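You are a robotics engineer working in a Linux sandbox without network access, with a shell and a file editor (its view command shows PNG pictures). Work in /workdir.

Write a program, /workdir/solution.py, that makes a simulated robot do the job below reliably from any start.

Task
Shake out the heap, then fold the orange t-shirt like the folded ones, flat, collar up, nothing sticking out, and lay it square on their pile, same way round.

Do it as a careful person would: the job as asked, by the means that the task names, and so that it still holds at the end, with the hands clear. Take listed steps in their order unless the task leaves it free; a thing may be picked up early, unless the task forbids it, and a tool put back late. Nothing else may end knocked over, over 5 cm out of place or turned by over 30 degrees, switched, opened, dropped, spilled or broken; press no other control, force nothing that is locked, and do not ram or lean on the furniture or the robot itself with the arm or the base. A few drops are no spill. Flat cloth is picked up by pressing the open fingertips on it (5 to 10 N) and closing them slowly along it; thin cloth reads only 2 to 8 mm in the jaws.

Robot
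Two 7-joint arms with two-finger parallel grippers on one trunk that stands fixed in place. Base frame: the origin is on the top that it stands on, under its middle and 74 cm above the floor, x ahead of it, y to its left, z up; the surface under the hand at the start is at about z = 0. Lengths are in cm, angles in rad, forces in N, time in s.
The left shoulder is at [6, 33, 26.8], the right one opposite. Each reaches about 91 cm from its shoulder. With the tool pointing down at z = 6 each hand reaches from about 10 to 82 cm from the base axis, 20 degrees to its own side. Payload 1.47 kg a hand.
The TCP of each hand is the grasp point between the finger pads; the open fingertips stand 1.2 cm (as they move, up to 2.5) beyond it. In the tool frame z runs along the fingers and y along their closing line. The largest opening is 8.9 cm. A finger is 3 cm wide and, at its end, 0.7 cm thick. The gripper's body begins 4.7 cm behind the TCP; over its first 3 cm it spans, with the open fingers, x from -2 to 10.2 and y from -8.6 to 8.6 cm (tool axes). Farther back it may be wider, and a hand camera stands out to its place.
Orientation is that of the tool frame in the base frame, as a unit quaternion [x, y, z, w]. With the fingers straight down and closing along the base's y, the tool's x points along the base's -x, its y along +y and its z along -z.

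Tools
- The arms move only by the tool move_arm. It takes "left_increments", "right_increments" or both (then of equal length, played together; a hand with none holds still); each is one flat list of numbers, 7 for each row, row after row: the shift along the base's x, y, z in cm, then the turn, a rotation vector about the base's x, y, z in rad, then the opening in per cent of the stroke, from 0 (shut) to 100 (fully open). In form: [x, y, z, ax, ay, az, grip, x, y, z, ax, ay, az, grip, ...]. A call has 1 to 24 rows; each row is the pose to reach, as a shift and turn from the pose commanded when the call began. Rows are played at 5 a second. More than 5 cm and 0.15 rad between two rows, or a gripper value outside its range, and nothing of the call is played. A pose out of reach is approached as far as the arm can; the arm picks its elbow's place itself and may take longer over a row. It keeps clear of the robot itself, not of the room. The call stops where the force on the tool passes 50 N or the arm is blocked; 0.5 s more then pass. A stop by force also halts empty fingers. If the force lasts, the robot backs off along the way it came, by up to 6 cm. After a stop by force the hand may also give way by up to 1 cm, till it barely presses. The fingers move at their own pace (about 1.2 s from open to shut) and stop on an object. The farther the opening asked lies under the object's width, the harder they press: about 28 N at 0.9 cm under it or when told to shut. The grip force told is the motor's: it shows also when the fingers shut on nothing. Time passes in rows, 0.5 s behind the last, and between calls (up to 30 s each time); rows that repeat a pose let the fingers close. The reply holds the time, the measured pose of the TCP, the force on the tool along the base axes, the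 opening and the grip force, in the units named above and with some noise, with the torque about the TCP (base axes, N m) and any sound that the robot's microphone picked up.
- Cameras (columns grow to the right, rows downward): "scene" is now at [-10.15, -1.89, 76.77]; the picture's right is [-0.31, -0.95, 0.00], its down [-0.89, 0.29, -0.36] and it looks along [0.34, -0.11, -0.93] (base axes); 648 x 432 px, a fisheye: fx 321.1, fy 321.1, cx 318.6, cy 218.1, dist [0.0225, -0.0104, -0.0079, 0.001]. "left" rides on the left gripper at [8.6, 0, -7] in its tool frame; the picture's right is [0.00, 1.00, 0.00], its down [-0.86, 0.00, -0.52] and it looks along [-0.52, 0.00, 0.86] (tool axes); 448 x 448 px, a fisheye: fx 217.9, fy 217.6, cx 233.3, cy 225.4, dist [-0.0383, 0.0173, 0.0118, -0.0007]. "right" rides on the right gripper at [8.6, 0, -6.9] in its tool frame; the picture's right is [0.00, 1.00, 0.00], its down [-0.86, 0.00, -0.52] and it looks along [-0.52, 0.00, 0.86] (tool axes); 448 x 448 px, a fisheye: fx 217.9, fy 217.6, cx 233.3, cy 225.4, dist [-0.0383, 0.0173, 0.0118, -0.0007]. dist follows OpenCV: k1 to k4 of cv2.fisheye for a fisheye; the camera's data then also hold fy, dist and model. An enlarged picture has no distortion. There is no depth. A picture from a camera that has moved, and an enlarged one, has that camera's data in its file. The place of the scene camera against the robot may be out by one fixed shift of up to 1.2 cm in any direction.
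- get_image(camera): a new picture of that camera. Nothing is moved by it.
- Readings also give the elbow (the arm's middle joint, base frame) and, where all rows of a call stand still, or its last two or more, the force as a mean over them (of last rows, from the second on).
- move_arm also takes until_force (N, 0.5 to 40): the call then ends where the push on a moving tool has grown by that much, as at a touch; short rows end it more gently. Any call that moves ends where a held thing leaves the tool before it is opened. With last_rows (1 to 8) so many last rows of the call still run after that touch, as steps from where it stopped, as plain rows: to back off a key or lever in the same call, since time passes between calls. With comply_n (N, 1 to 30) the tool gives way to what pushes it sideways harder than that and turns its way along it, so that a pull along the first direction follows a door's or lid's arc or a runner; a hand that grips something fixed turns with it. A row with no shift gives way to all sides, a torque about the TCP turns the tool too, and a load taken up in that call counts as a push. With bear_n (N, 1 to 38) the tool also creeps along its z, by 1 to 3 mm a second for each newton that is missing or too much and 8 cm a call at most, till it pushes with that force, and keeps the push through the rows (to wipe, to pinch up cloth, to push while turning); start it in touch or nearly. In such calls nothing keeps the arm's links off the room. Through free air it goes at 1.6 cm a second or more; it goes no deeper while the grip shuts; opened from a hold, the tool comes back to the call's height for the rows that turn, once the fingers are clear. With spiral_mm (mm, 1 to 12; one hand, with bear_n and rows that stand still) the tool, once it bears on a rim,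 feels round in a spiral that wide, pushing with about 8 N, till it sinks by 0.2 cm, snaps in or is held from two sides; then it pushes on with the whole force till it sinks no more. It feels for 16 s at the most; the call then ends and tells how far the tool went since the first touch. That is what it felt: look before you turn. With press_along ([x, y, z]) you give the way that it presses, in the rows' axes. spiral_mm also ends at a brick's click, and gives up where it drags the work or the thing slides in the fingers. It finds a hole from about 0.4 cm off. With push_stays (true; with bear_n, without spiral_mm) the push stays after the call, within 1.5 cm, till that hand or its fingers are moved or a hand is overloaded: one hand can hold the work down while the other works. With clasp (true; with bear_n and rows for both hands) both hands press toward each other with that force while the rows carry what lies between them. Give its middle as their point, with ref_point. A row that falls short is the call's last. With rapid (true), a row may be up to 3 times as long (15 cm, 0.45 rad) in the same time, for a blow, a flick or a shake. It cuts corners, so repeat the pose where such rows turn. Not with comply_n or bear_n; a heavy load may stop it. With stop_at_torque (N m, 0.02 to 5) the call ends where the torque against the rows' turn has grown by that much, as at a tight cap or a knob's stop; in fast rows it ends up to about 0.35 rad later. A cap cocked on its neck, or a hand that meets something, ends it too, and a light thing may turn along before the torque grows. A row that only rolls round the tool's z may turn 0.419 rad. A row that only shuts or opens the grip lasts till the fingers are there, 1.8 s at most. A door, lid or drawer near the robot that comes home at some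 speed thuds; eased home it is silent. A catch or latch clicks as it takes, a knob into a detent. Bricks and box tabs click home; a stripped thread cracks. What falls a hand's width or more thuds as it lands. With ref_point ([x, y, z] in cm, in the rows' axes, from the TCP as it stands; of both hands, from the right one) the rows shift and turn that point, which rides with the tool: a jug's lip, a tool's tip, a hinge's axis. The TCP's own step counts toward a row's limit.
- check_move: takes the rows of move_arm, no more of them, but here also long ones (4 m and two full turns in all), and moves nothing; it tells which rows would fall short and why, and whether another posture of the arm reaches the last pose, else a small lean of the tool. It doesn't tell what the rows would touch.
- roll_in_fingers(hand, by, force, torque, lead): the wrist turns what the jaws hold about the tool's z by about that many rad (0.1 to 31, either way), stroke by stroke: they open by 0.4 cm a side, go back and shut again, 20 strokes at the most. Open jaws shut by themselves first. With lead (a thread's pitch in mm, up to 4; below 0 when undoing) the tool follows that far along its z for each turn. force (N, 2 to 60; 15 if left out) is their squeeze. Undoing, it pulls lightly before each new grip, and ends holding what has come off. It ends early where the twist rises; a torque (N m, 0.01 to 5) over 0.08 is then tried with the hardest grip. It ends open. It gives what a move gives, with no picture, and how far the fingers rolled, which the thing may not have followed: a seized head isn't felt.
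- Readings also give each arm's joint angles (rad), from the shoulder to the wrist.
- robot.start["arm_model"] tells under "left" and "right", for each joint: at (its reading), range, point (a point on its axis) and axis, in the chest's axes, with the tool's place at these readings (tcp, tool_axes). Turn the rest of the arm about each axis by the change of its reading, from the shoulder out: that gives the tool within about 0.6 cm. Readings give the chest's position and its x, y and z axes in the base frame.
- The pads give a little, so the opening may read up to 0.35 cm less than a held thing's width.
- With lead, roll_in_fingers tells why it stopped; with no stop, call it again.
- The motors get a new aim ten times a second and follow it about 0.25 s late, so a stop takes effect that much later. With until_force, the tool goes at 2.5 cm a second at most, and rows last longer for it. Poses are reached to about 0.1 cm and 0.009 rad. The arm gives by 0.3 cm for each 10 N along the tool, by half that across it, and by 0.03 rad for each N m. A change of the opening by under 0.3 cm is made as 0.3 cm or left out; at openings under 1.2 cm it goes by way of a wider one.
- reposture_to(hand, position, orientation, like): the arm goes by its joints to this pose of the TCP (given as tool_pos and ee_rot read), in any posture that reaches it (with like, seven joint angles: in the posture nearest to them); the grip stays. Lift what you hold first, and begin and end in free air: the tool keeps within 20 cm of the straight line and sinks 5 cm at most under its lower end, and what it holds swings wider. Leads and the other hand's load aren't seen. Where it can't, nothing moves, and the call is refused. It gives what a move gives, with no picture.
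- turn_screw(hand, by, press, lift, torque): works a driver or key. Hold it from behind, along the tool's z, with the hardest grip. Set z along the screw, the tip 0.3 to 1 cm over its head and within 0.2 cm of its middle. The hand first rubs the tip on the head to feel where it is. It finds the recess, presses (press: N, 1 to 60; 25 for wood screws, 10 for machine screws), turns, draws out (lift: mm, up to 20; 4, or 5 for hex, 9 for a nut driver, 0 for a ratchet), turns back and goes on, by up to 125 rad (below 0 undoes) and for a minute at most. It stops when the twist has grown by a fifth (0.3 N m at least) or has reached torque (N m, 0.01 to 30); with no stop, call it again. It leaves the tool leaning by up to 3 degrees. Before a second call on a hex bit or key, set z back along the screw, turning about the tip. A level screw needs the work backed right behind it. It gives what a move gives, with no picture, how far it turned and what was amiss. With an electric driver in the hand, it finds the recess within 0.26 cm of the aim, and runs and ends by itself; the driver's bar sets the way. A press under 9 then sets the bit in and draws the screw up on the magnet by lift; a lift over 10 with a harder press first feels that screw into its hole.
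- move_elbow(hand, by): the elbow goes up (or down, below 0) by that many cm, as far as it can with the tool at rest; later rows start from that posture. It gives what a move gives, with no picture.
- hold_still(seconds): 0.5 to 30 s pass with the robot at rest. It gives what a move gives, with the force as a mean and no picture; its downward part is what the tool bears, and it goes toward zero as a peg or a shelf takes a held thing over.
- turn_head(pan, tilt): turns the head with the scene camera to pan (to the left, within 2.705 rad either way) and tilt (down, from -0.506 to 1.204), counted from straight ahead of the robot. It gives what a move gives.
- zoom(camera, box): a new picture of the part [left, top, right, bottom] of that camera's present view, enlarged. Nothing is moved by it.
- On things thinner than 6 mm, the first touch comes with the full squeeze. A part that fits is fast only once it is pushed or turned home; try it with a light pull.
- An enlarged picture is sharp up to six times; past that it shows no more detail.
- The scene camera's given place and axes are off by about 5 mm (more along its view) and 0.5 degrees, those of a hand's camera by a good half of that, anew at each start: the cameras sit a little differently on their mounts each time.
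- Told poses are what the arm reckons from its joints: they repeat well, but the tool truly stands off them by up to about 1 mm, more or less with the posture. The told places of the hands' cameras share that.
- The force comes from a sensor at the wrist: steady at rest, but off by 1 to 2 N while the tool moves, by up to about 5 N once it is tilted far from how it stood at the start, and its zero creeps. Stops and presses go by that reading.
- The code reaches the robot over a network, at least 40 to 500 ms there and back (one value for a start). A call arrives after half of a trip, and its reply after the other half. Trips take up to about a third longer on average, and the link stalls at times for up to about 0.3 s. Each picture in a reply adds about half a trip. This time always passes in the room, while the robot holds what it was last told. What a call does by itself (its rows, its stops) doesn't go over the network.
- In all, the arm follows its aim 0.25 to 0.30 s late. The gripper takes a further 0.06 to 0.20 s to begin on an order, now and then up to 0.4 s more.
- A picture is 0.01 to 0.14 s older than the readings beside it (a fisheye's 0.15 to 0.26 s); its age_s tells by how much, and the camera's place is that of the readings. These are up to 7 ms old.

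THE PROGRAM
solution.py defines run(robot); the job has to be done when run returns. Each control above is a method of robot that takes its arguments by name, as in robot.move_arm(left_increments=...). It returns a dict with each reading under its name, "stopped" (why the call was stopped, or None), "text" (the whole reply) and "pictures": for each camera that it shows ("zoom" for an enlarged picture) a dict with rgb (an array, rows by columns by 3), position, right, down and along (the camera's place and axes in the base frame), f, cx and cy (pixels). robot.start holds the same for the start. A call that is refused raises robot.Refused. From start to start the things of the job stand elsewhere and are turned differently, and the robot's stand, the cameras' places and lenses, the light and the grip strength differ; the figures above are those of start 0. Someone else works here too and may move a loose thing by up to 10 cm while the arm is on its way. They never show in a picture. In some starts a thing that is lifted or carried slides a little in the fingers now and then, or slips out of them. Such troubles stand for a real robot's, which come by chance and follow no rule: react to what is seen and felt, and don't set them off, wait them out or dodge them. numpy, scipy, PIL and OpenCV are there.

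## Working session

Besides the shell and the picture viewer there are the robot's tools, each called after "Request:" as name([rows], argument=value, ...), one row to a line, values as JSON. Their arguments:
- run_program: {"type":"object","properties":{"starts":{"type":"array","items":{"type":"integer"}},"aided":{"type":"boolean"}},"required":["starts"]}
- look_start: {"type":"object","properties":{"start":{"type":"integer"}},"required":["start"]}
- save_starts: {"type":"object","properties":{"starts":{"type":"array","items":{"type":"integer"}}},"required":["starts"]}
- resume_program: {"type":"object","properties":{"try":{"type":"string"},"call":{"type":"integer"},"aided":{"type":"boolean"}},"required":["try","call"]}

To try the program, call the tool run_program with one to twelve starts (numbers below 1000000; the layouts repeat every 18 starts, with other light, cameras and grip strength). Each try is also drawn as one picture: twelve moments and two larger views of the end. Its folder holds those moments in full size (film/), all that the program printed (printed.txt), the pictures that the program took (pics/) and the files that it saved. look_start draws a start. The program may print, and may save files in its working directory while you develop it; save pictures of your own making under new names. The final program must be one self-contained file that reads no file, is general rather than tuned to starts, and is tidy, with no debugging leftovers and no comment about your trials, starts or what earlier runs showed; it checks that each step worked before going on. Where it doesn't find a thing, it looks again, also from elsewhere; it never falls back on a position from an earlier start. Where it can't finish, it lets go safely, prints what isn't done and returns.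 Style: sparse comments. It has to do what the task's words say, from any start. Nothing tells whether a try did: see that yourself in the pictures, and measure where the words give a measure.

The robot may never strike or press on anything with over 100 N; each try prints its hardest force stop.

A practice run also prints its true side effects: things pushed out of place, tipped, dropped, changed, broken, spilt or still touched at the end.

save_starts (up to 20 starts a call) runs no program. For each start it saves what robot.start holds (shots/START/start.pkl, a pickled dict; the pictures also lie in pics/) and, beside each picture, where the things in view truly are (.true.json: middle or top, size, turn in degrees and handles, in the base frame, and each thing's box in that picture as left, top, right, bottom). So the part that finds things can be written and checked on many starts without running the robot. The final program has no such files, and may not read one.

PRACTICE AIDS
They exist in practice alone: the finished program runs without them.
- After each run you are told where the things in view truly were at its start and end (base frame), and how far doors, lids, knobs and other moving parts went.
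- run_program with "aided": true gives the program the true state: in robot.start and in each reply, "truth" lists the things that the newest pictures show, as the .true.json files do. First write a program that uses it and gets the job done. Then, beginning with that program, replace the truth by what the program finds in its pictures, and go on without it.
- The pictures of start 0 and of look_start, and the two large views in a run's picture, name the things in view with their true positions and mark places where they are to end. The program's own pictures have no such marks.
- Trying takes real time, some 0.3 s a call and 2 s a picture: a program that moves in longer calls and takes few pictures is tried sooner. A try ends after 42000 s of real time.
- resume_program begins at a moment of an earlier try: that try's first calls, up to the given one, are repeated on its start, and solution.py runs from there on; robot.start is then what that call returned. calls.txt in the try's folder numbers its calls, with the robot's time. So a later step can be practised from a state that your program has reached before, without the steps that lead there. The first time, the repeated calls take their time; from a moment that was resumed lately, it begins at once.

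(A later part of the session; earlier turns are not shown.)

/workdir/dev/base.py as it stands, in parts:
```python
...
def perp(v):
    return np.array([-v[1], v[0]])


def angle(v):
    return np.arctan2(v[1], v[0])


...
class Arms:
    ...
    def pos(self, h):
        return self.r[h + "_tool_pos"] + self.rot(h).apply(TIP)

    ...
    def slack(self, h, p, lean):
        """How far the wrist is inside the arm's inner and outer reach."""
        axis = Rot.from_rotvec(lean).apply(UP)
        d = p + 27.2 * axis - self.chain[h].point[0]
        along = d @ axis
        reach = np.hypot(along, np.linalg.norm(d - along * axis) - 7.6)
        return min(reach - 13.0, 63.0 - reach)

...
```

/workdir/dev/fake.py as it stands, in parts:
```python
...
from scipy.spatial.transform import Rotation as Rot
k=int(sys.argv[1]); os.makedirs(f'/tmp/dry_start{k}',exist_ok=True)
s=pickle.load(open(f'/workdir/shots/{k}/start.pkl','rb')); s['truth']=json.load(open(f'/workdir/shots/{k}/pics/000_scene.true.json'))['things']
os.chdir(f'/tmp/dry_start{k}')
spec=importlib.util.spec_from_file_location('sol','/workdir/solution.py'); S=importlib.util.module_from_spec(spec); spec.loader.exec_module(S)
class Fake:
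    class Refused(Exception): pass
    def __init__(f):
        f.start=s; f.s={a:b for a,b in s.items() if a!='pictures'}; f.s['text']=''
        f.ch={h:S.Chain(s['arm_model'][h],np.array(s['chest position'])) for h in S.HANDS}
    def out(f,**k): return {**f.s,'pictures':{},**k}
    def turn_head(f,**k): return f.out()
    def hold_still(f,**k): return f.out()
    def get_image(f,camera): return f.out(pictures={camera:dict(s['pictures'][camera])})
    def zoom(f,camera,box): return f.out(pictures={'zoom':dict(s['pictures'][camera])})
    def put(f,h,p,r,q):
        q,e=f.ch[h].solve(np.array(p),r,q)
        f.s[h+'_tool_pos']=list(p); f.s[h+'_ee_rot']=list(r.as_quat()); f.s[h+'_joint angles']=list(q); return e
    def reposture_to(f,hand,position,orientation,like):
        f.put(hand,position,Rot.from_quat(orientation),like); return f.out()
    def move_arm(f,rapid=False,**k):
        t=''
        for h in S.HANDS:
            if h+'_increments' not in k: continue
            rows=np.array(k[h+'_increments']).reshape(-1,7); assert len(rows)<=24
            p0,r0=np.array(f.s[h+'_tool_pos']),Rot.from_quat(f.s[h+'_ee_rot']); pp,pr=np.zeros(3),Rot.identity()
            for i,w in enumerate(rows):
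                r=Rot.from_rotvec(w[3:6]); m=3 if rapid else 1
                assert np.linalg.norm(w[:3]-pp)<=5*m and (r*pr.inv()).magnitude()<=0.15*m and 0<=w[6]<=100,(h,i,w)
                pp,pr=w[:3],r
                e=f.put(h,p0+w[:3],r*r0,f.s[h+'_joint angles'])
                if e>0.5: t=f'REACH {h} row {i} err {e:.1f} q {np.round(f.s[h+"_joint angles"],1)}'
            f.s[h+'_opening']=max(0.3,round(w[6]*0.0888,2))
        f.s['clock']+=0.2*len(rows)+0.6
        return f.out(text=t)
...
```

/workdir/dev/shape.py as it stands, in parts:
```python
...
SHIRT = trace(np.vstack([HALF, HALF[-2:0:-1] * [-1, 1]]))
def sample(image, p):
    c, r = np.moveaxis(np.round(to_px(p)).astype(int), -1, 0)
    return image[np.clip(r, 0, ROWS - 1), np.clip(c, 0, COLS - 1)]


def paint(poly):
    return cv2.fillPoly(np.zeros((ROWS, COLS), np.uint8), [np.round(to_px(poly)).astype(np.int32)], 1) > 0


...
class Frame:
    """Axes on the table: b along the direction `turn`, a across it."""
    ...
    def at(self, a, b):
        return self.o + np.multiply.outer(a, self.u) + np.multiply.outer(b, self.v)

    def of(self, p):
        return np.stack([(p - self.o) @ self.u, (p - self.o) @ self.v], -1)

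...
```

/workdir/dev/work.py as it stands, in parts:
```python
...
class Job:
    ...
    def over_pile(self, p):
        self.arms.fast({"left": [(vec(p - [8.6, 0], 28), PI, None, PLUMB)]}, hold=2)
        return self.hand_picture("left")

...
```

```bash
cd /workdir; python3 - <<'E'
s=open('dev/fake.py').read()
s=s.replace('''    def get_image(f,camera): return f.out(pictures={camera:dict(s['pictures'][camera])})
    def zoom(f,camera,box): return f.out(pictures={'zoom':dict(s['pictures'][camera])})
''','''    def render(f,pos,right,down,along,fl,n):
        v,u=np.mgrid[:n[0],:n[1]]; d=along+((u-n[1]/2)/fl)[...,None]*right+((v-n[0]/2)/fl)[...,None]*down
        hit=lambda z:(pos+d*((z-pos[2])/np.minimum(d[...,2],-1e-3))[...,None])[...,:2]
        img=np.zeros((*n,3),np.uint8); img[:]=(120,70,40); p=hit(0)
        img[(p[...,0]<FAR)&(np.abs(p[...,1]-2)<63)]=(170,140,100)
        img[S.sample(SH,p)]=(170,85,55)
        t=s['truth'][1]; F=S.Frame(t['centre'][:2],np.radians(t['yaw']-90))
        for z in (1,2,3.1): img[(np.abs(F.of(hit(z)))<[10.75,12.2]).all(-1)]=(170,85,55)
        img[np.linalg.norm(F.of(hit(4.1))-[0,6],axis=-1)<2.6]=(220,215,200)
        return dict(rgb=img,position=list(pos),right=list(right),down=list(down),along=list(along),f=fl,cx=n[1]/2,cy=n[0]/2)
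    def scene(f,fl,n): return f.render(np.array([-9,0,77.4]),np.array([0,-1.,0]),np.array([-.89,0,-.4555]),np.array([.4555,0,-.89]),fl,n)
    def get_image(f,camera):
        if camera=='scene': return f.out(pictures={camera:f.scene(280,(432,648))})
        R=Rot.from_quat(f.s[camera+'_ee_rot'])
        return f.out(pictures={camera:f.render(f.s[camera+'_tool_pos']+R.apply([8.6,0,-7]),R.apply([0,1,0]),R.apply([-.857,0,-.516]),R.apply([-.516,0,.857]),218,(448,448))})
    def zoom(f,camera,box): return f.out(pictures={'zoom':f.scene(430,(648,648))})
''')
s=s.replace("class Fake:","""t=s['truth'][0]; c=np.array(t['own_corners'])[:,:2]; FAR=max(c[:2,0].max()+2,58)
SH=S.paint(S.Frame(c[:2].mean(0),S.angle(S.perp(c[0]-c[1]))).at(*S.SHIRT.T)) if t['lies_open']>.9 else np.linalg.norm(S.GRID-t['centre'][:2],axis=-1)<10
class Fake:""")
s=s.replace("k=int(sys.argv[1]); os.makedirs(f'/tmp/dry_start{k}',exist_ok=True)","K=int(sys.argv[1]); k=K%18; os.makedirs(f'/tmp/dry_start{K}',exist_ok=True)").replace("os.chdir(f'/tmp/dry_start{k}')","os.chdir(f'/tmp/dry_start{K}')")
open('dev/fake.py','w').write(s)
E
for k in 13 0 20 34; do echo "--- $k"; python3 dev/fake.py $k; cut -c1-260 /tmp/dry_start$k/log.txt | grep -v "^#.*j3=[-0-9.]* $" | grep -v "^#.*) $" | head -50; done
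```

```text
--- 13
Traceback (most recent call last):
  File "/workdir/solution.py", line 875, in run
    J.begin()
    ~~~~~~~^^
  File "/workdir/solution.py", line 503, in begin
    self.find_pile()
    ~~~~~~~~~~~~~~^^
  File "/workdir/solution.py", line 521, in find_pile
    gap = [self.pile_blob(pics[0], z, p)[1] - self.pile_blob(pics[1], z, p)[1] for z in (2, 6)]
           ~~~~~~~~~~~~~~~~~~~~~~~~~~~~~~~~~^~~~~~~~~~~~~~~~~~~~~~~~~~~~~~~~~~
TypeError: unsupported operand type(s) for -: 'NoneType' and 'NoneType'

--- 0
Traceback (most recent call last):
  File "/workdir/solution.py", line 875, in run
    J.begin()
    ~~~~~~~^^
  File "/workdir/solution.py", line 503, in begin
    self.find_pile()
    ~~~~~~~~~~~~~~^^
  File "/workdir/solution.py", line 521, in find_pile
    gap = [self.pile_blob(pics[0], z, p)[1] - self.pile_blob(pics[1], z, p)[1] for z in (2, 6)]
           ~~~~~~~~~~~~~~~~~~~~~~~~~~~~~~~~~^~~~~~~~~~~~~~~~~~~~~~~~~~~~~~~~~~
TypeError: unsupported operand type(s) for -: 'NoneType' and 'NoneType'

--- 20
Traceback (most recent call last):
  File "/workdir/solution.py", line 875, in run
    J.begin()
    ~~~~~~~^^
  File "/workdir/solution.py", line 503, in begin
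    self.find_pile()
    ~~~~~~~~~~~~~~^^
  File "/workdir/solution.py", line 521, in find_pile
    gap = [self.pile_blob(pics[0], z, p)[1] - self.pile_blob(pics[1], z, p)[1] for z in (2, 6)]
           ~~~~~~~~~~~~~~~~~~~~~~~~~~~~~~~~~^~~~~~~~~~~~~~~~~~~~~~~~~~~~~~~~~~
TypeError: unsupported operand type(s) for -: 'NoneType' and 'NoneType'

--- 34
Traceback (most recent call last):
  File "/workdir/solution.py", line 875, in run
    J.begin()
    ~~~~~~~^^
  File "/workdir/solution.py", line 503, in begin
    self.find_pile()
    ~~~~~~~~~~~~~~^^
  File "/workdir/solution.py", line 521, in find_pile
    gap = [self.pile_blob(pics[0], z, p)[1] - self.pile_blob(pics[1], z, p)[1] for z in (2, 6)]
           ~~~~~~~~~~~~~~~~~~~~~~~~~~~~~~~~~^~~~~~~~~~~~~~~~~~~~~~~~~~~~~~~~~~
TypeError: unsupported operand type(s) for -: 'NoneType' and 'NoneType'
```

```bash
cd /workdir; python3 - <<'E'
s=open('dev/fake.py').read()
s=s.replace("v,u=np.mgrid[:n[0],:n[1]]; d=along+((u-n[1]/2)/fl)[...,None]*right+((v-n[0]/2)/fl)[...,None]*down",
"v,u=np.mgrid[:n[0],:n[1]]; u=(u-n[1]/2)/fl; v=(v-n[0]/2)/fl; r=np.hypot(u,v)+1e-9; fish=fl<400; q=np.sin(r)/r if fish else 1+0*r; d=(np.cos(r) if fish else 1+0*r)[...,None]*along+(u*q)[...,None]*right+(v*q)[...,None]*down")
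s=s.replace("return dict(rgb=img,","return dict(model='fisheye' if fish else None,dist=[0]*4,rgb=img,").replace("f.scene(280,","f.scene(321,")
open('dev/fake.py','w').write(s)
E
sed -i 's/vec(p - \[8.6, 0\], 28)/vec(p - [5, 0], 29)/' dev/work.py
cat dev/base.py dev/log.py dev/shape.py dev/work.py dev/dry.py > solution.py
for k in 13 0 20 34; do echo "--- $k"; python3 dev/fake.py $k; cut -c1-290 /tmp/dry_start$k/log.txt | grep -v "^#.*j3=[-0-9.]* $" | grep -v "^#.*) $" | head -50; done
```

```text
--- 13
pile [46.60768936 39.79121335] 82.99298185137349 [21.28302216 24.14805209] 4.089201932311799 shift [0.02070788 0.03776623] table 64.61463354415407 64.79334904425244 -60.72570231549023
look 1 1943 {'top_z': 0.7, 'own_corners': [[62.8, 12.0, 0.2], [60.6, -24.5, 0.3], [21.4, -31.3, 0.3], [24.8, 23.5, 0.3]], 'lies_open': 1.0, 'neck': [13.4, -3.3, 0.2]}
match () [61.50249361 -6.13712641] 3.08 miss 0.0 0.14 over 0.0 short 22.24
== fold_side
== fold_side
== fold_half
== swing_round
== stack
--- 0
pile [45.19720464 37.5892413 ] 78.05453152221789 [21.28644795 24.15162923] 4.093060611051242 shift [0.01808379 0.00642688] table 59.71329538997469 64.78734896943853 -60.75408670931059
look 1 1944 {'top_z': 0.7, 'own_corners': [[57.4, 14.8, 0.2], [57.9, -21.7, 0.3], [19.4, -31.5, 0.3], [18.6, 23.4, 0.3]], 'lies_open': 1.0, 'neck': [9.3, -4.2, 0.2]}
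match () [57.49219173 -3.43051175] 3.15 miss 0.0 0.15 over 0.0 short 22.08
== fold_side
#15 safe:move_arm t=11.4 (+3.4, real 0/3) | l [24.4, -1.7, 6.5] F[0, 0, 0] o0.3 g0 j3=0.0 | r [53.4, 5.4, 6.5] F[0, 0, 0] o0.3 g0 j3=0.0 REACH left row 0 err 1.2 q [ 0.5 -0.7  0.   3.1 -0.   0.7  0.5]
== fold_side
== fold_half
== swing_round
== stack
--- 20
pile [43.90151109 39.89713478] 76.09150961255651 [21.27280207 24.1574249 ] 4.135798897041138 shift [0.06635011 0.06536263] table 65.96619722200867 64.80904500056113 -60.6575019638649
look 1 1943 {'top_z': 0.7, 'own_corners': [[64.1, 14.2, 0.2], [62.5, -22.2, 0.2], [23.5, -29.7, 0.3], [25.9, 25.1, 0.3]], 'lies_open': 1.0, 'neck': [15.0, -1.9, 0.2]}
match () [63.16871844 -3.85859391] 3.1 miss 0.0 0.16 over 0.0 short 22.04
== shake_one
== shake_two
span 42.00010314505909 hem False
== shake_two
#29 safe:move_arm t=38.0 (+1.2, real 0/3) | l [20.4, 13.0, 5.7] F[0, 0, 0] o4.88 g0 j3=0.0 | r [20.4, -18.9, 5.8] F[0, 0, 0] o4.88 g0 j3=0.0 REACH right row 2 err 1.2 q [ 0.8 -0.6  0.   3.1 -0.1  0.7 -0.7]
#30 safe:move_arm t=39.4 (+1.4, real 0/3) | l [20.4, 13.0, 5.7] F[0, 0, 0] o0.3 g0 j3=0.0 | r [20.4, -18.9, 5.8] F[0, 0, 0] o0.3 g0 j3=0.0 REACH right row 3 err 1.2 q [ 0.8 -0.6  0.   3.1 -0.1  0.7 -0.7]
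span 29.400009216602264 hem True
== shake_two
span 29.400057241157285 hem True
== fold_side
== fold_side
#51 safe:move_arm t=84.8 (+1.2, real 0/4) | l [46.0, -24.5, 5.9] F[0, 0, 0] o4.44 g0 j3=0.0 | r [17.4, -17.8, 5.9] F[0, 0, 0] o4.44 g0 j3=0.0 REACH right row 2 err 1.9 q [ 0.9 -0.7  0.   3.1  0.1  0.7  0.8]
#52 safe:move_arm t=86.2 (+1.4, real 0/4) | l [46.0, -24.5, 5.9] F[0, 0, 0] o0.3 g0 j3=0.0 | r [17.4, -17.8, 5.9] F[0, 0, 0] o0.3 g0 j3=0.0 REACH right row 3 err 1.9 q [ 0.9 -0.7  0.   3.1  0.1  0.7  0.8]
== fold_half
== swing_round
== stack
--- 34
pile [42.91386626 41.6993983 ] 90.95166556592619 [21.20501127 24.06986953] 4.1803706066233195 shift [0.08790989 0.0304011 ] table 61.0905811623247 64.79202483821496 -60.72045037968054
look 1 1941 {'top_z': 0.8, 'own_corners': [[59.2, 13.8, 0.2], [53.5, -22.2, 0.3], [13.9, -25.3, 0.3], [22.4, 28.9, 0.3]], 'lies_open': 1.0, 'neck': [8.6, 3.3, 0.2]}
match () [56.26654111 -4.14570623] 2.98 miss 0.0 0.16 over 0.0 short 23.68
== shake_one
== shake_two
span 42.0000165435136 hem False
== shake_two
#29 safe:move_arm t=37.8 (+1.2, real 0/3) | l [20.4, 13.0, 5.7] F[0, 0, 0] o4.88 g0 j3=0.0 | r [20.4, -18.9, 5.8] F[0, 0, 0] o4.88 g0 j3=0.0 REACH right row 2 err 1.2 q [ 0.8 -0.6  0.   3.1 -0.1  0.7 -0.7]
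#30 safe:move_arm t=39.2 (+1.4, real 0/3) | l [20.4, 13.0, 5.7] F[0, 0, 0] o0.3 g0 j3=0.0 | r [20.4, -18.9, 5.8] F[0, 0, 0] o0.3 g0 j3=0.0 REACH right row 3 err 1.2 q [ 0.8 -0.6  0.   3.1 -0.1  0.7 -0.7]
span 29.39985905583065 hem True
== shake_two
span 29.400073595431238 hem True
== fold_side
#47 safe:move_arm t=78.0 (+3.4, real 0/3) | l [12.8, 5.1, 6.8] F[0, 0, 0] o0.3 g0 j3=0.0 | r [41.4, -1.8, 6.5] F[0, 0, 0] o0.3 g0 j3=0.0 REACH left row 0 err 0.8 q [ 1.  -0.7  0.   3.1  0.2  0.9  0.9]
== fold_side
== fold_half
== swing_round
== stack
```

```bash
cd /workdir; sed -i 's/return min(reach - 13.0, 63.0 - reach)/return min(reach - 14.5, 62.5 - reach)/' dev/base.py; cat dev/base.py dev/log.py dev/shape.py dev/work.py dev/dry.py > solution.py
```

```text
(no output)
```

Request:
run_program(starts=[36,44,52,41,43,53,51,18,34,35,23], aided=true)

```text
start 36: the program ran to its end; ended at 98 s after 42 calls; force stops 0; side effects: none; picture: runs/008_start36/film.png
truly, at the start (base frame, cm): orange t-shirt middle [31.7, -3.8, 0.2], its own corners (two of the hem, then the upper outer ends) [[57.4, 14.8, 0.2], [57.9, -21.7, 0.3], [19.4, -31.5, 0.3], [18.6, 23.4, 0.3]], the middle of its top edge [9.3, -4.2, 0.2], 100% lying open; folded orange t-shirt middle [45.2, 37.6, 3.1], turned 78.0 degrees; folded orange t-shirt middle [44.5, 39.0, 1.0], turned 75.0 degrees
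truly, at the end (base frame, cm): orange t-shirt middle [31.7, -3.8, 0.2], its own corners (two of the hem, then the upper outer ends) [[57.4, 14.8, 0.2], [57.9, -21.7, 0.3], [19.4, -31.5, 0.3], [18.6, 23.4, 0.3]], the middle of its top edge [9.3, -4.2, 0.2], 100% lying open; folded orange t-shirt middle [45.2, 37.6, 3.1], turned 78.0 degrees; folded orange t-shirt middle [44.5, 39.0, 1.0], turned 75.0 degrees

start 44: the program ran to its end; ended at 104 s after 44 calls; force stops 0; side effects: none; picture: runs/008_start44/film.png
truly, at the start (base frame, cm): orange t-shirt middle [32.5, -5.9, 0.2], its own corners (two of the hem, then the upper outer ends) [[59.8, 10.3, 0.2], [57.0, -26.1, 0.3], [17.8, -32.4, 0.3], [21.9, 22.4, 0.3]], the middle of its top edge [10.2, -4.3, 0.2], 100% lying open; folded orange t-shirt middle [42.0, 38.6, 3.1], turned 90.0 degrees; folded orange t-shirt middle [41.1, 39.5, 1.0], turned 87.0 degrees
truly, at the end (base frame, cm): orange t-shirt middle [32.5, -5.9, 0.2], its own corners (two of the hem, then the upper outer ends) [[59.8, 10.3, 0.2], [57.0, -26.1, 0.3], [17.8, -32.4, 0.3], [21.9, 22.4, 0.3]], the middle of its top edge [10.2, -4.3, 0.2], 100% lying open; folded orange t-shirt middle [42.0, 38.6, 3.1], turned 90.0 degrees; folded orange t-shirt middle [41.1, 39.5, 1.0], turned 87.0 degrees

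start 52: the program ran to its end; ended at 97 s after 41 calls; force stops 0; side effects: none; picture: runs/008_start52/film.png
truly, at the start (base frame, cm): orange t-shirt middle [30.7, -0.2, 0.2], its own corners (two of the hem, then the upper outer ends) [[59.2, 13.8, 0.2], [53.5, -22.2, 0.3], [13.9, -25.3, 0.3], [22.4, 28.9, 0.3]], the middle of its top edge [8.6, 3.3, 0.2], 100% lying open; folded orange t-shirt middle [42.9, 41.7, 3.1], turned 91.0 degrees; folded orange t-shirt middle [41.9, 42.4, 1.0], turned 89.0 degrees
truly, at the end (base frame, cm): orange t-shirt middle [30.7, -0.2, 0.2], its own corners (two of the hem, then the upper outer ends) [[59.2, 13.8, 0.2], [53.5, -22.2, 0.3], [13.9, -25.3, 0.3], [22.4, 28.9, 0.3]], the middle of its top edge [8.6, 3.3, 0.2], 100% lying open; folded orange t-shirt middle [42.9, 41.7, 3.1], turned 91.0 degrees; folded orange t-shirt middle [41.9, 42.4, 1.0], turned 89.0 degrees

start 41: the program ran to its end; ended at 107 s after 45 calls; force stops 0; side effects: none; picture: runs/008_start41/film.png
truly, at the start (base frame, cm): orange t-shirt middle [35.3, -2.4, 0.2], its own corners (two of the hem, then the upper outer ends) [[61.1, 16.0, 0.2], [61.4, -20.5, 0.3], [22.8, -29.9, 0.3], [22.4, 24.9, 0.3]], the middle of its top edge [12.9, -2.6, 0.2], 100% lying open; folded orange t-shirt middle [47.3, 39.7, 3.1], turned 93.0 degrees; folded orange t-shirt middle [46.2, 40.2, 1.0], turned 91.0 degrees
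truly, at the end (base frame, cm): orange t-shirt middle [35.3, -2.4, 0.2], its own corners (two of the hem, then the upper outer ends) [[61.1, 16.0, 0.2], [61.4, -20.5, 0.3], [22.8, -29.9, 0.3], [22.4, 24.9, 0.3]], the middle of its top edge [12.9, -2.6, 0.2], 100% lying open; folded orange t-shirt middle [47.3, 39.7, 3.1], turned 93.0 degrees; folded orange t-shirt middle [46.2, 40.2, 1.0], turned 91.0 degrees

start 43: the program ran to its end; ended at 102 s after 45 calls; force stops 0; side effects: none; picture: runs/008_start43/film.png
truly, at the start (base frame, cm): orange t-shirt middle [36.7, -4.5, 0.2], its own corners (two of the hem, then the upper outer ends) [[60.9, 16.1, 0.2], [64.2, -20.3, 0.3], [26.6, -33.0, 0.3], [21.5, 21.7, 0.3]], the middle of its top edge [14.4, -6.6, 0.2], 100% lying open; folded orange t-shirt middle [45.3, 38.7, 3.1], turned 100.0 degrees; folded orange t-shirt middle [44.0, 38.6, 1.0], turned 97.0 degrees
truly, at the end (base frame, cm): orange t-shirt middle [36.7, -4.5, 0.2], its own corners (two of the hem, then the upper outer ends) [[60.9, 16.1, 0.2], [64.2, -20.3, 0.3], [26.6, -33.0, 0.3], [21.5, 21.7, 0.3]], the middle of its top edge [14.4, -6.6, 0.2], 100% lying open; folded orange t-shirt middle [45.3, 38.7, 3.1], turned 100.0 degrees; folded orange t-shirt middle [44.0, 38.6, 1.0], turned 97.0 degrees

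start 53: the program ran to its end; ended at 110 s after 45 calls; force stops 0; side effects: none; picture: runs/008_start53/film.png
truly, at the start (base frame, cm): orange t-shirt middle [37.8, -8.9, 0.2], its own corners (two of the hem, then the upper outer ends) [[62.6, 10.9, 0.2], [64.8, -25.5, 0.3], [26.8, -37.0, 0.3], [23.5, 17.8, 0.3]], the middle of its top edge [15.4, -10.2, 0.2], 100% lying open; folded orange t-shirt middle [45.6, 33.0, 3.1], turned 93.0 degrees; folded orange t-shirt middle [44.5, 33.5, 1.0], turned 90.0 degrees
truly, at the end (base frame, cm): orange t-shirt middle [37.8, -8.9, 0.2], its own corners (two of the hem, then the upper outer ends) [[62.6, 10.9, 0.2], [64.8, -25.5, 0.3], [26.8, -37.0, 0.3], [23.5, 17.8, 0.3]], the middle of its top edge [15.4, -10.2, 0.2], 100% lying open; folded orange t-shirt middle [45.6, 33.0, 3.1], turned 93.0 degrees; folded orange t-shirt middle [44.5, 33.5, 1.0], turned 90.0 degrees

start 51: the program ran to its end; ended at 123 s after 46 calls; force stops 0; side effects: none; picture: runs/008_start51/film.png
truly, at the start (base frame, cm): orange t-shirt middle [35.4, -2.7, 0.2], its own corners (two of the hem, then the upper outer ends) [[61.3, 15.6, 0.2], [61.5, -20.8, 0.3], [22.8, -30.2, 0.3], [22.6, 24.7, 0.3]], the middle of its top edge [13.0, -2.8, 0.2], 100% lying open; folded orange t-shirt middle [47.0, 37.6, 3.1], turned 98.0 degrees; folded orange t-shirt middle [45.6, 37.6, 1.0], turned 95.0 degrees
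truly, at the end (base frame, cm): orange t-shirt middle [35.4, -2.7, 0.2], its own corners (two of the hem, then the upper outer ends) [[61.3, 15.6, 0.2], [61.5, -20.8, 0.3], [22.8, -30.2, 0.3], [22.6, 24.7, 0.3]], the middle of its top edge [13.0, -2.8, 0.2], 100% lying open; folded orange t-shirt middle [47.0, 37.6, 3.1], turned 98.0 degrees; folded orange t-shirt middle [45.6, 37.6, 1.0], turned 95.0 degrees

start 18: the program ran to its end; ended at 206 s after 77 calls; force stops 0; side effects: none; picture: runs/008_start18/film.png
truly, at the start (base frame, cm): orange t-shirt middle [31.7, -3.8, 0.2], its own corners (two of the hem, then the upper outer ends) [[57.4, 14.8, 0.2], [57.9, -21.7, 0.3], [19.4, -31.5, 0.3], [18.6, 23.4, 0.3]], the middle of its top edge [9.3, -4.2, 0.2], 100% lying open; folded orange t-shirt middle [45.2, 37.6, 3.1], turned 78.0 degrees; folded orange t-shirt middle [44.5, 39.0, 1.0], turned 75.0 degrees
truly, at the end (base frame, cm): orange t-shirt middle [31.7, -3.8, 0.2], its own corners (two of the hem, then the upper outer ends) [[57.4, 14.8, 0.2], [57.9, -21.7, 0.3], [19.4, -31.5, 0.3], [18.6, 23.4, 0.3]], the middle of its top edge [9.3, -4.2, 0.2], 100% lying open; folded orange t-shirt middle [45.2, 37.6, 3.1], turned 78.0 degrees; folded orange t-shirt middle [44.5, 39.0, 1.0], turned 75.0 degrees

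start 34: the program ran to its end; ended at 178 s after 75 calls; force stops 0; side effects: none; picture: runs/008_start34/film.png
truly, at the start (base frame, cm): orange t-shirt middle [30.7, -0.2, 0.2], its own corners (two of the hem, then the upper outer ends) [[59.2, 13.8, 0.2], [53.5, -22.2, 0.3], [13.9, -25.3, 0.3], [22.4, 28.9, 0.3]], the middle of its top edge [8.6, 3.3, 0.2], 100% lying open; folded orange t-shirt middle [42.9, 41.7, 3.1], turned 91.0 degrees; folded orange t-shirt middle [41.9, 42.4, 1.0], turned 89.0 degrees
truly, at the end (base frame, cm): orange t-shirt middle [30.7, -0.2, 0.2], its own corners (two of the hem, then the upper outer ends) [[59.2, 13.8, 0.2], [53.5, -22.2, 0.3], [13.9, -25.3, 0.3], [22.4, 28.9, 0.3]], the middle of its top edge [8.6, 3.3, 0.2], 100% lying open; folded orange t-shirt middle [42.9, 41.7, 3.1], turned 91.0 degrees; folded orange t-shirt middle [41.9, 42.4, 1.0], turned 89.0 degrees

start 35: the program ran to its end; ended at 201 s after 77 calls; force stops 0; side effects: none; picture: runs/008_start35/film.png
truly, at the start (base frame, cm): orange t-shirt middle [37.8, -8.9, 0.2], its own corners (two of the hem, then the upper outer ends) [[62.6, 10.9, 0.2], [64.8, -25.5, 0.3], [26.8, -37.0, 0.3], [23.5, 17.8, 0.3]], the middle of its top edge [15.4, -10.2, 0.2], 100% lying open; folded orange t-shirt middle [45.6, 33.0, 3.1], turned 93.0 degrees; folded orange t-shirt middle [44.5, 33.5, 1.0], turned 90.0 degrees
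truly, at the end (base frame, cm): orange t-shirt middle [37.8, -8.9, 0.2], its own corners (two of the hem, then the upper outer ends) [[62.6, 10.9, 0.2], [64.8, -25.5, 0.3], [26.8, -37.0, 0.3], [23.5, 17.8, 0.3]], the middle of its top edge [15.4, -10.2, 0.2], 100% lying open; folded orange t-shirt middle [45.6, 33.0, 3.1], turned 93.0 degrees; folded orange t-shirt middle [44.5, 33.5, 1.0], turned 90.0 degrees

start 23: the program ran to its end; ended at 198 s after 77 calls; force stops 0; side effects: none; picture: runs/008_start23/film.png
truly, at the start (base frame, cm): orange t-shirt middle [35.3, -2.4, 0.2], its own corners (two of the hem, then the upper outer ends) [[61.1, 16.0, 0.2], [61.4, -20.5, 0.3], [22.8, -29.9, 0.3], [22.4, 24.9, 0.3]], the middle of its top edge [12.9, -2.6, 0.2], 100% lying open; folded orange t-shirt middle [47.3, 39.7, 3.1], turned 93.0 degrees; folded orange t-shirt middle [46.2, 40.2, 1.0], turned 91.0 degrees
truly, at the end (base frame, cm): orange t-shirt middle [35.3, -2.4, 0.2], its own corners (two of the hem, then the upper outer ends) [[61.1, 16.0, 0.2], [61.4, -20.5, 0.3], [22.8, -29.9, 0.3], [22.4, 24.9, 0.3]], the middle of its top edge [12.9, -2.6, 0.2], 100% lying open; folded orange t-shirt middle [47.3, 39.7, 3.1], turned 93.0 degrees; folded orange t-shirt middle [46.2, 40.2, 1.0], turned 91.0 degrees
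```

Request:
run_program(starts=[37,40,42,46], aided=true)

```text
start 37: the program ran to its end; ended at 15 s after 11 calls; force stops 0; side effects: none; picture: runs/009_start37/film.png
truly, at the start (base frame, cm): orange t-shirt middle [35.2, -22.9, 3.5], its own corners (two of the hem, then the upper outer ends) [[43.3, -23.4, 0.2], [35.4, -25.4, 0.2], [33.5, -13.2, 0.1], [41.2, -30.3, 0.4]], the middle of its top edge [27.3, -17.4, 0.1], 17% lying open; folded orange t-shirt middle [42.8, 39.5, 3.1], turned 87.0 degrees; folded orange t-shirt middle [42.0, 40.6, 1.0], turned 84.0 degrees
truly, at the end (base frame, cm): orange t-shirt middle [35.2, -22.9, 3.5], its own corners (two of the hem, then the upper outer ends) [[43.3, -23.4, 0.2], [35.4, -25.4, 0.2], [33.5, -13.2, 0.1], [41.2, -30.3, 0.4]], the middle of its top edge [27.3, -17.4, 0.1], 17% lying open; folded orange t-shirt middle [42.8, 39.5, 3.1], turned 87.0 degrees; folded orange t-shirt middle [42.0, 40.6, 1.0], turned 84.0 degrees

start 40: the program ran to its end; ended at 16 s after 11 calls; force stops 0; side effects: none; picture: runs/009_start40/film.png
truly, at the start (base frame, cm): orange t-shirt middle [30.2, -17.9, 3.5], its own corners (two of the hem, then the upper outer ends) [[38.3, -18.4, 0.2], [30.4, -20.3, 0.2], [28.5, -8.2, 0.1], [36.2, -25.3, 0.4]], the middle of its top edge [22.3, -12.4, 0.1], 17% lying open; folded orange t-shirt middle [37.2, 43.6, 3.1], turned 89.0 degrees; folded orange t-shirt middle [36.3, 44.5, 1.0], turned 86.0 degrees
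truly, at the end (base frame, cm): orange t-shirt middle [30.2, -17.9, 3.5], its own corners (two of the hem, then the upper outer ends) [[38.3, -18.4, 0.2], [30.4, -20.3, 0.2], [28.5, -8.2, 0.1], [36.2, -25.3, 0.4]], the middle of its top edge [22.3, -12.4, 0.1], 17% lying open; folded orange t-shirt middle [37.2, 43.6, 3.1], turned 89.0 degrees; folded orange t-shirt middle [36.3, 44.5, 1.0], turned 86.0 degrees

start 42: the program ran to its end; ended at 15 s after 11 calls; force stops 0; side effects: none; picture: runs/009_start42/film.png
truly, at the start (base frame, cm): orange t-shirt middle [40.2, -32.9, 3.5], its own corners (two of the hem, then the upper outer ends) [[48.3, -33.4, 0.2], [40.4, -35.4, 0.2], [38.5, -23.2, 0.1], [46.2, -40.3, 0.4]], the middle of its top edge [32.3, -27.4, 0.1], 17% lying open; folded orange t-shirt middle [46.7, 29.0, 3.1], turned 93.0 degrees; folded orange t-shirt middle [45.6, 29.6, 1.0], turned 90.0 degrees
truly, at the end (base frame, cm): orange t-shirt middle [40.2, -32.9, 3.5], its own corners (two of the hem, then the upper outer ends) [[48.3, -33.4, 0.2], [40.4, -35.4, 0.2], [38.5, -23.2, 0.1], [46.2, -40.3, 0.4]], the middle of its top edge [32.3, -27.4, 0.1], 17% lying open; folded orange t-shirt middle [46.7, 29.0, 3.1], turned 93.0 degrees; folded orange t-shirt middle [45.6, 29.6, 1.0], turned 90.0 degrees

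start 46: the program ran to its end; ended at 14 s after 11 calls; force stops 0; side effects: none; picture: runs/009_start46/film.png
truly, at the start (base frame, cm): orange t-shirt middle [36.8, -26.2, 3.5], its own corners (two of the hem, then the upper outer ends) [[28.7, -25.6, 0.2], [36.6, -23.7, 0.2], [38.4, -35.8, 0.1], [30.8, -18.8, 0.4]], the middle of its top edge [44.7, -31.6, 0.1], 16% lying open; folded orange t-shirt middle [39.2, 34.9, 3.1], turned 87.0 degrees; folded orange t-shirt middle [38.3, 36.0, 1.0], turned 85.0 degrees
truly, at the end (base frame, cm): orange t-shirt middle [36.8, -26.2, 3.5], its own corners (two of the hem, then the upper outer ends) [[28.7, -25.6, 0.2], [36.6, -23.7, 0.2], [38.4, -35.8, 0.1], [30.8, -18.8, 0.4]], the middle of its top edge [44.7, -31.6, 0.1], 16% lying open; folded orange t-shirt middle [39.2, 34.9, 3.1], turned 87.0 degrees; folded orange t-shirt middle [38.3, 36.0, 1.0], turned 85.0 degrees
```

```bash
cd /workdir; ls -ld --time-style=full-iso runs/00[89]*/log.txt runs/00[89]*/solution.py | awk '{print $7,$9}'
```

```text
10:33:41.265991414 runs/008_start18/log.txt
10:20:57.022813921 runs/008_start18/solution.py
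10:33:09.134877194 runs/008_start23/log.txt
10:20:08.720940676 runs/008_start23/solution.py
10:31:55.352072151 runs/008_start34/log.txt
10:20:55.287894413 runs/008_start34/solution.py
10:32:54.018528097 runs/008_start35/log.txt
10:20:09.170833560 runs/008_start35/solution.py
10:26:40.186544885 runs/008_start36/log.txt
10:20:09.176919739 runs/008_start36/solution.py
10:27:04.171377805 runs/008_start41/log.txt
10:20:08.058925077 runs/008_start41/solution.py
10:26:54.604724345 runs/008_start43/log.txt
10:20:10.077367172 runs/008_start43/solution.py
10:27:25.138542867 runs/008_start44/log.txt
10:20:50.541298538 runs/008_start44/solution.py
10:28:13.609187680 runs/008_start51/log.txt
10:20:49.740159722 runs/008_start51/solution.py
10:27:10.202543537 runs/008_start52/log.txt
10:20:55.271953410 runs/008_start52/solution.py
10:27:28.699310547 runs/008_start53/log.txt
10:20:00.604765615 runs/008_start53/solution.py
10:36:05.002519520 runs/009_start37/log.txt
10:35:05.843892377 runs/009_start37/solution.py
10:36:11.194519242 runs/009_start40/log.txt
10:35:08.915682137 runs/009_start40/solution.py
10:36:09.022519340 runs/009_start42/log.txt
10:35:08.554017484 runs/009_start42/solution.py
10:36:02.770519620 runs/009_start46/log.txt
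10:35:05.663970645 runs/009_start46/solution.py
```

```bash
cd /workdir; for d in runs/008_* runs/009_*; do echo "--- $d"; grep -v "^#.*j3=[-0-9.]* $" $d/log.txt | grep -v "^#.*) $" | grep -v "^== \|^span\|^look" | cut -c1-420; done; grep -c reposture runs/008_*/log.txt
```

```text
--- runs/008_start18
pile [44.48106432 37.95009911] 75.42202117004136 [20.64789487 21.28382888] 2.921820978865415 shift [-2.92223602 -1.02327252] table 65.6742786761562 66.79952867242736 -59.80721164613664
match () [56.78370566 -4.57839927] 3.15 miss 0.01 0.27 over 0.0 short 8.92
--- runs/008_start23
pile [46.38429013 39.81208995] 90.56095503531773 [20.46349175 21.26282552] 3.2830394681829094 shift [-1.01902308 -1.64517933] table 65.5393584129776 66.269374929862 -58.690517338121396
match () [60.6257188  -3.00524954] 3.14 miss 0.0 0.13 over 0.0 short 7.8
--- runs/008_start34
pile [42.81780499 41.66166939] 88.93272411079508 [20.48728952 21.35034801] 3.2653492948880274 shift [-0.03826088 -0.34184958] table 61.857033163894954 70.77698724423 -54.47877155575507
match () [57.06499103 -4.97301417] 2.99 miss 0.03 0.2 over 0.0 short 19.2
--- runs/008_start35
pile [45.36706847 33.21549534] 90.41218201233451 [20.44529974 21.2190143 ] 3.7637939525353357 shift [ 0.03700638 -0.1098234 ] table 67.18912436273843 61.92982456140352 -64.28835521639922
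match () [64.53172471 -7.54254208] 3.21 miss 0.0 0.16 over 0.0 short 5.48
--- runs/008_start36
pile [44.50765391 37.82447809] 74.98622573018274 [20.48116437 21.34846396] 3.061631912975168 shift [-1.01773304 -0.35882255] table 65.72027506597196 65.92493291592127 -59.00554371002134
match () [57.30340821 -4.18004217] 3.15 miss 0.02 0.21 over 0.0 short 22.72
#24 safe:move_arm t=49.4 (+3.6, real 14/188) | l [14.1, 15.8, 18.5] F[0, 0, 0] o5.41 g0 j3=0.7 | r [18.0, -26.1, 21.6] F[0, 0, 0] o5.47 g0 j3=0.3 right hand out of reach, approached as far as the arm can: row 3 (row 3: the arm would meet the robot's body; short by 8.4 cm and 0.297 rad)
RETRY a hand did not get there
--- runs/008_start41
pile [47.26346311 39.70706907] 89.7114069534497 [20.60825859 21.35782394] 4.086343635967297 shift [ 1.60010709 -0.62417709] table 67.66514876319819 66.13260292340036 -58.38135637601466
match () [63.03570583 -2.17525844] 3.16 miss 0.0 0.16 over 0.0 short 16.08
--- runs/008_start43
pile [44.34416402 38.96320854] 96.59226476896445 [20.48026312 21.26018833] 2.9695179343428357 shift [-0.97287243  0.22673123] table 65.5397184951781 66.14712153518124 -58.873856282497286
match () [61.97324654 -2.71097919] 3.23 miss 0.0 0.12 over 0.0 short 8.28
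--- runs/008_start44
pile [41.68766116 38.99369355] 86.70183937372157 [20.60408334 21.31962011] 3.561637771932022 shift [ 0.26835123 -1.85878852] table 61.72820993584122 66.67882392548535 -58.817409194628354
match () [58.9825257  -8.38761713] 3.07 miss 0.0 0.12 over 0.0 short 6.96
--- runs/008_start51
pile [46.26730599 37.90578481] 95.73595191660313 [20.69533294 21.4436685 ] 3.364854452161458 shift [ 0.02567581 -0.44558434] table 66.1178356713427 66.72816369281412 -58.81927954213892
match () [61.4561993  -2.90726771] 3.15 miss 0.0 0.15 over 0.0 short 6.08
--- runs/008_start52
pile [41.86636404 42.05087327] 88.55735137483407 [20.46985296 21.35319818] 2.8860211459501843 shift [-1.51617544 -0.32212912] table 60.095442745930875 71.39958327518127 -53.678532151273714
match () [55.35330854 -4.93800554] 2.98 miss 0.04 0.21 over 0.0 short 23.08
#24 safe:move_arm t=49.8 (+3.5, real 13/190) | l [17.2, 24.8, 20.9] F[0, 0, 0] o5.33 g0 j3=0.2 | r [17.1, -24.3, 22.0] F[0, 0, 0] o5.28 g0 j3=0.2 right hand out of reach, approached as far as the arm can: row 3 (row 3: the arm would meet the robot's body; short by 3.4 cm and 0.122 rad)
RETRY a hand did not get there
--- runs/008_start53
pile [45.34601705 33.36369076] 90.65550003845682 [20.56876922 21.33081064] 3.4399603971539374 shift [0.5114967  0.11470442] table 66.30121979163378 61.32623349418322 -62.94537088991136
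match () [63.99609116 -7.31445185] 3.2 miss 0.0 0.21 over 0.0 short 27.24
--- runs/009_start37
pile [42.37415442 39.91845752] 84.79834896677333 [20.56166599 21.23499463] 3.7616228127371203 shift [-0.53505604 -0.58012159] table 61.48456913827657 66.6737515430367 -58.075075749074195
match () [ 19.52289334 -17.9263796 ] 5.31 miss 0.43 4.75 over 0.0 short 1098.68
--- runs/009_start40
pile [36.73704721 43.67325069] 85.85357585319667 [20.47278212 21.29640485] 3.8358190619372574 shift [-0.02864127 -0.81758088] table 57.15671342685372 71.56735869524557 -54.547360939662575
match () [ 55.98322435 -46.17161216] 2.76 miss 0.33 3.99 over 1.08 short 1006.12
--- runs/009_start42
pile [46.31096968 29.31500697] 89.97122024273528 [20.5483898  21.39515303] 3.6323546222411958 shift [1.46818417 1.06712564] table 65.97635270541085 56.28308831780946 -65.75811981566821
match () [ 53.72516136 -68.53188271] 2.35 miss 0.3 3.7 over 6.36 short 1005.92
--- runs/009_start46
pile [38.30201204 34.73440201] 85.06793881898913 [20.54792566 21.22886644] 3.4898462279111193 shift [-2.72540948 -1.60661889] table 61.23607214428862 61.61766460074224 -64.65581865110538
match () [ 60.69148351 -54.40775813] 2.74 miss 0.28 3.0 over 0.6 short 1059.64
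runs/008_start18/log.txt:4
runs/008_start23/log.txt:4
runs/008_start34/log.txt:2
runs/008_start35/log.txt:4
runs/008_start36/log.txt:3
runs/008_start41/log.txt:3
runs/008_start43/log.txt:3
runs/008_start44/log.txt:2
runs/008_start51/log.txt:4
runs/008_start52/log.txt:2
runs/008_start53/log.txt:3
```

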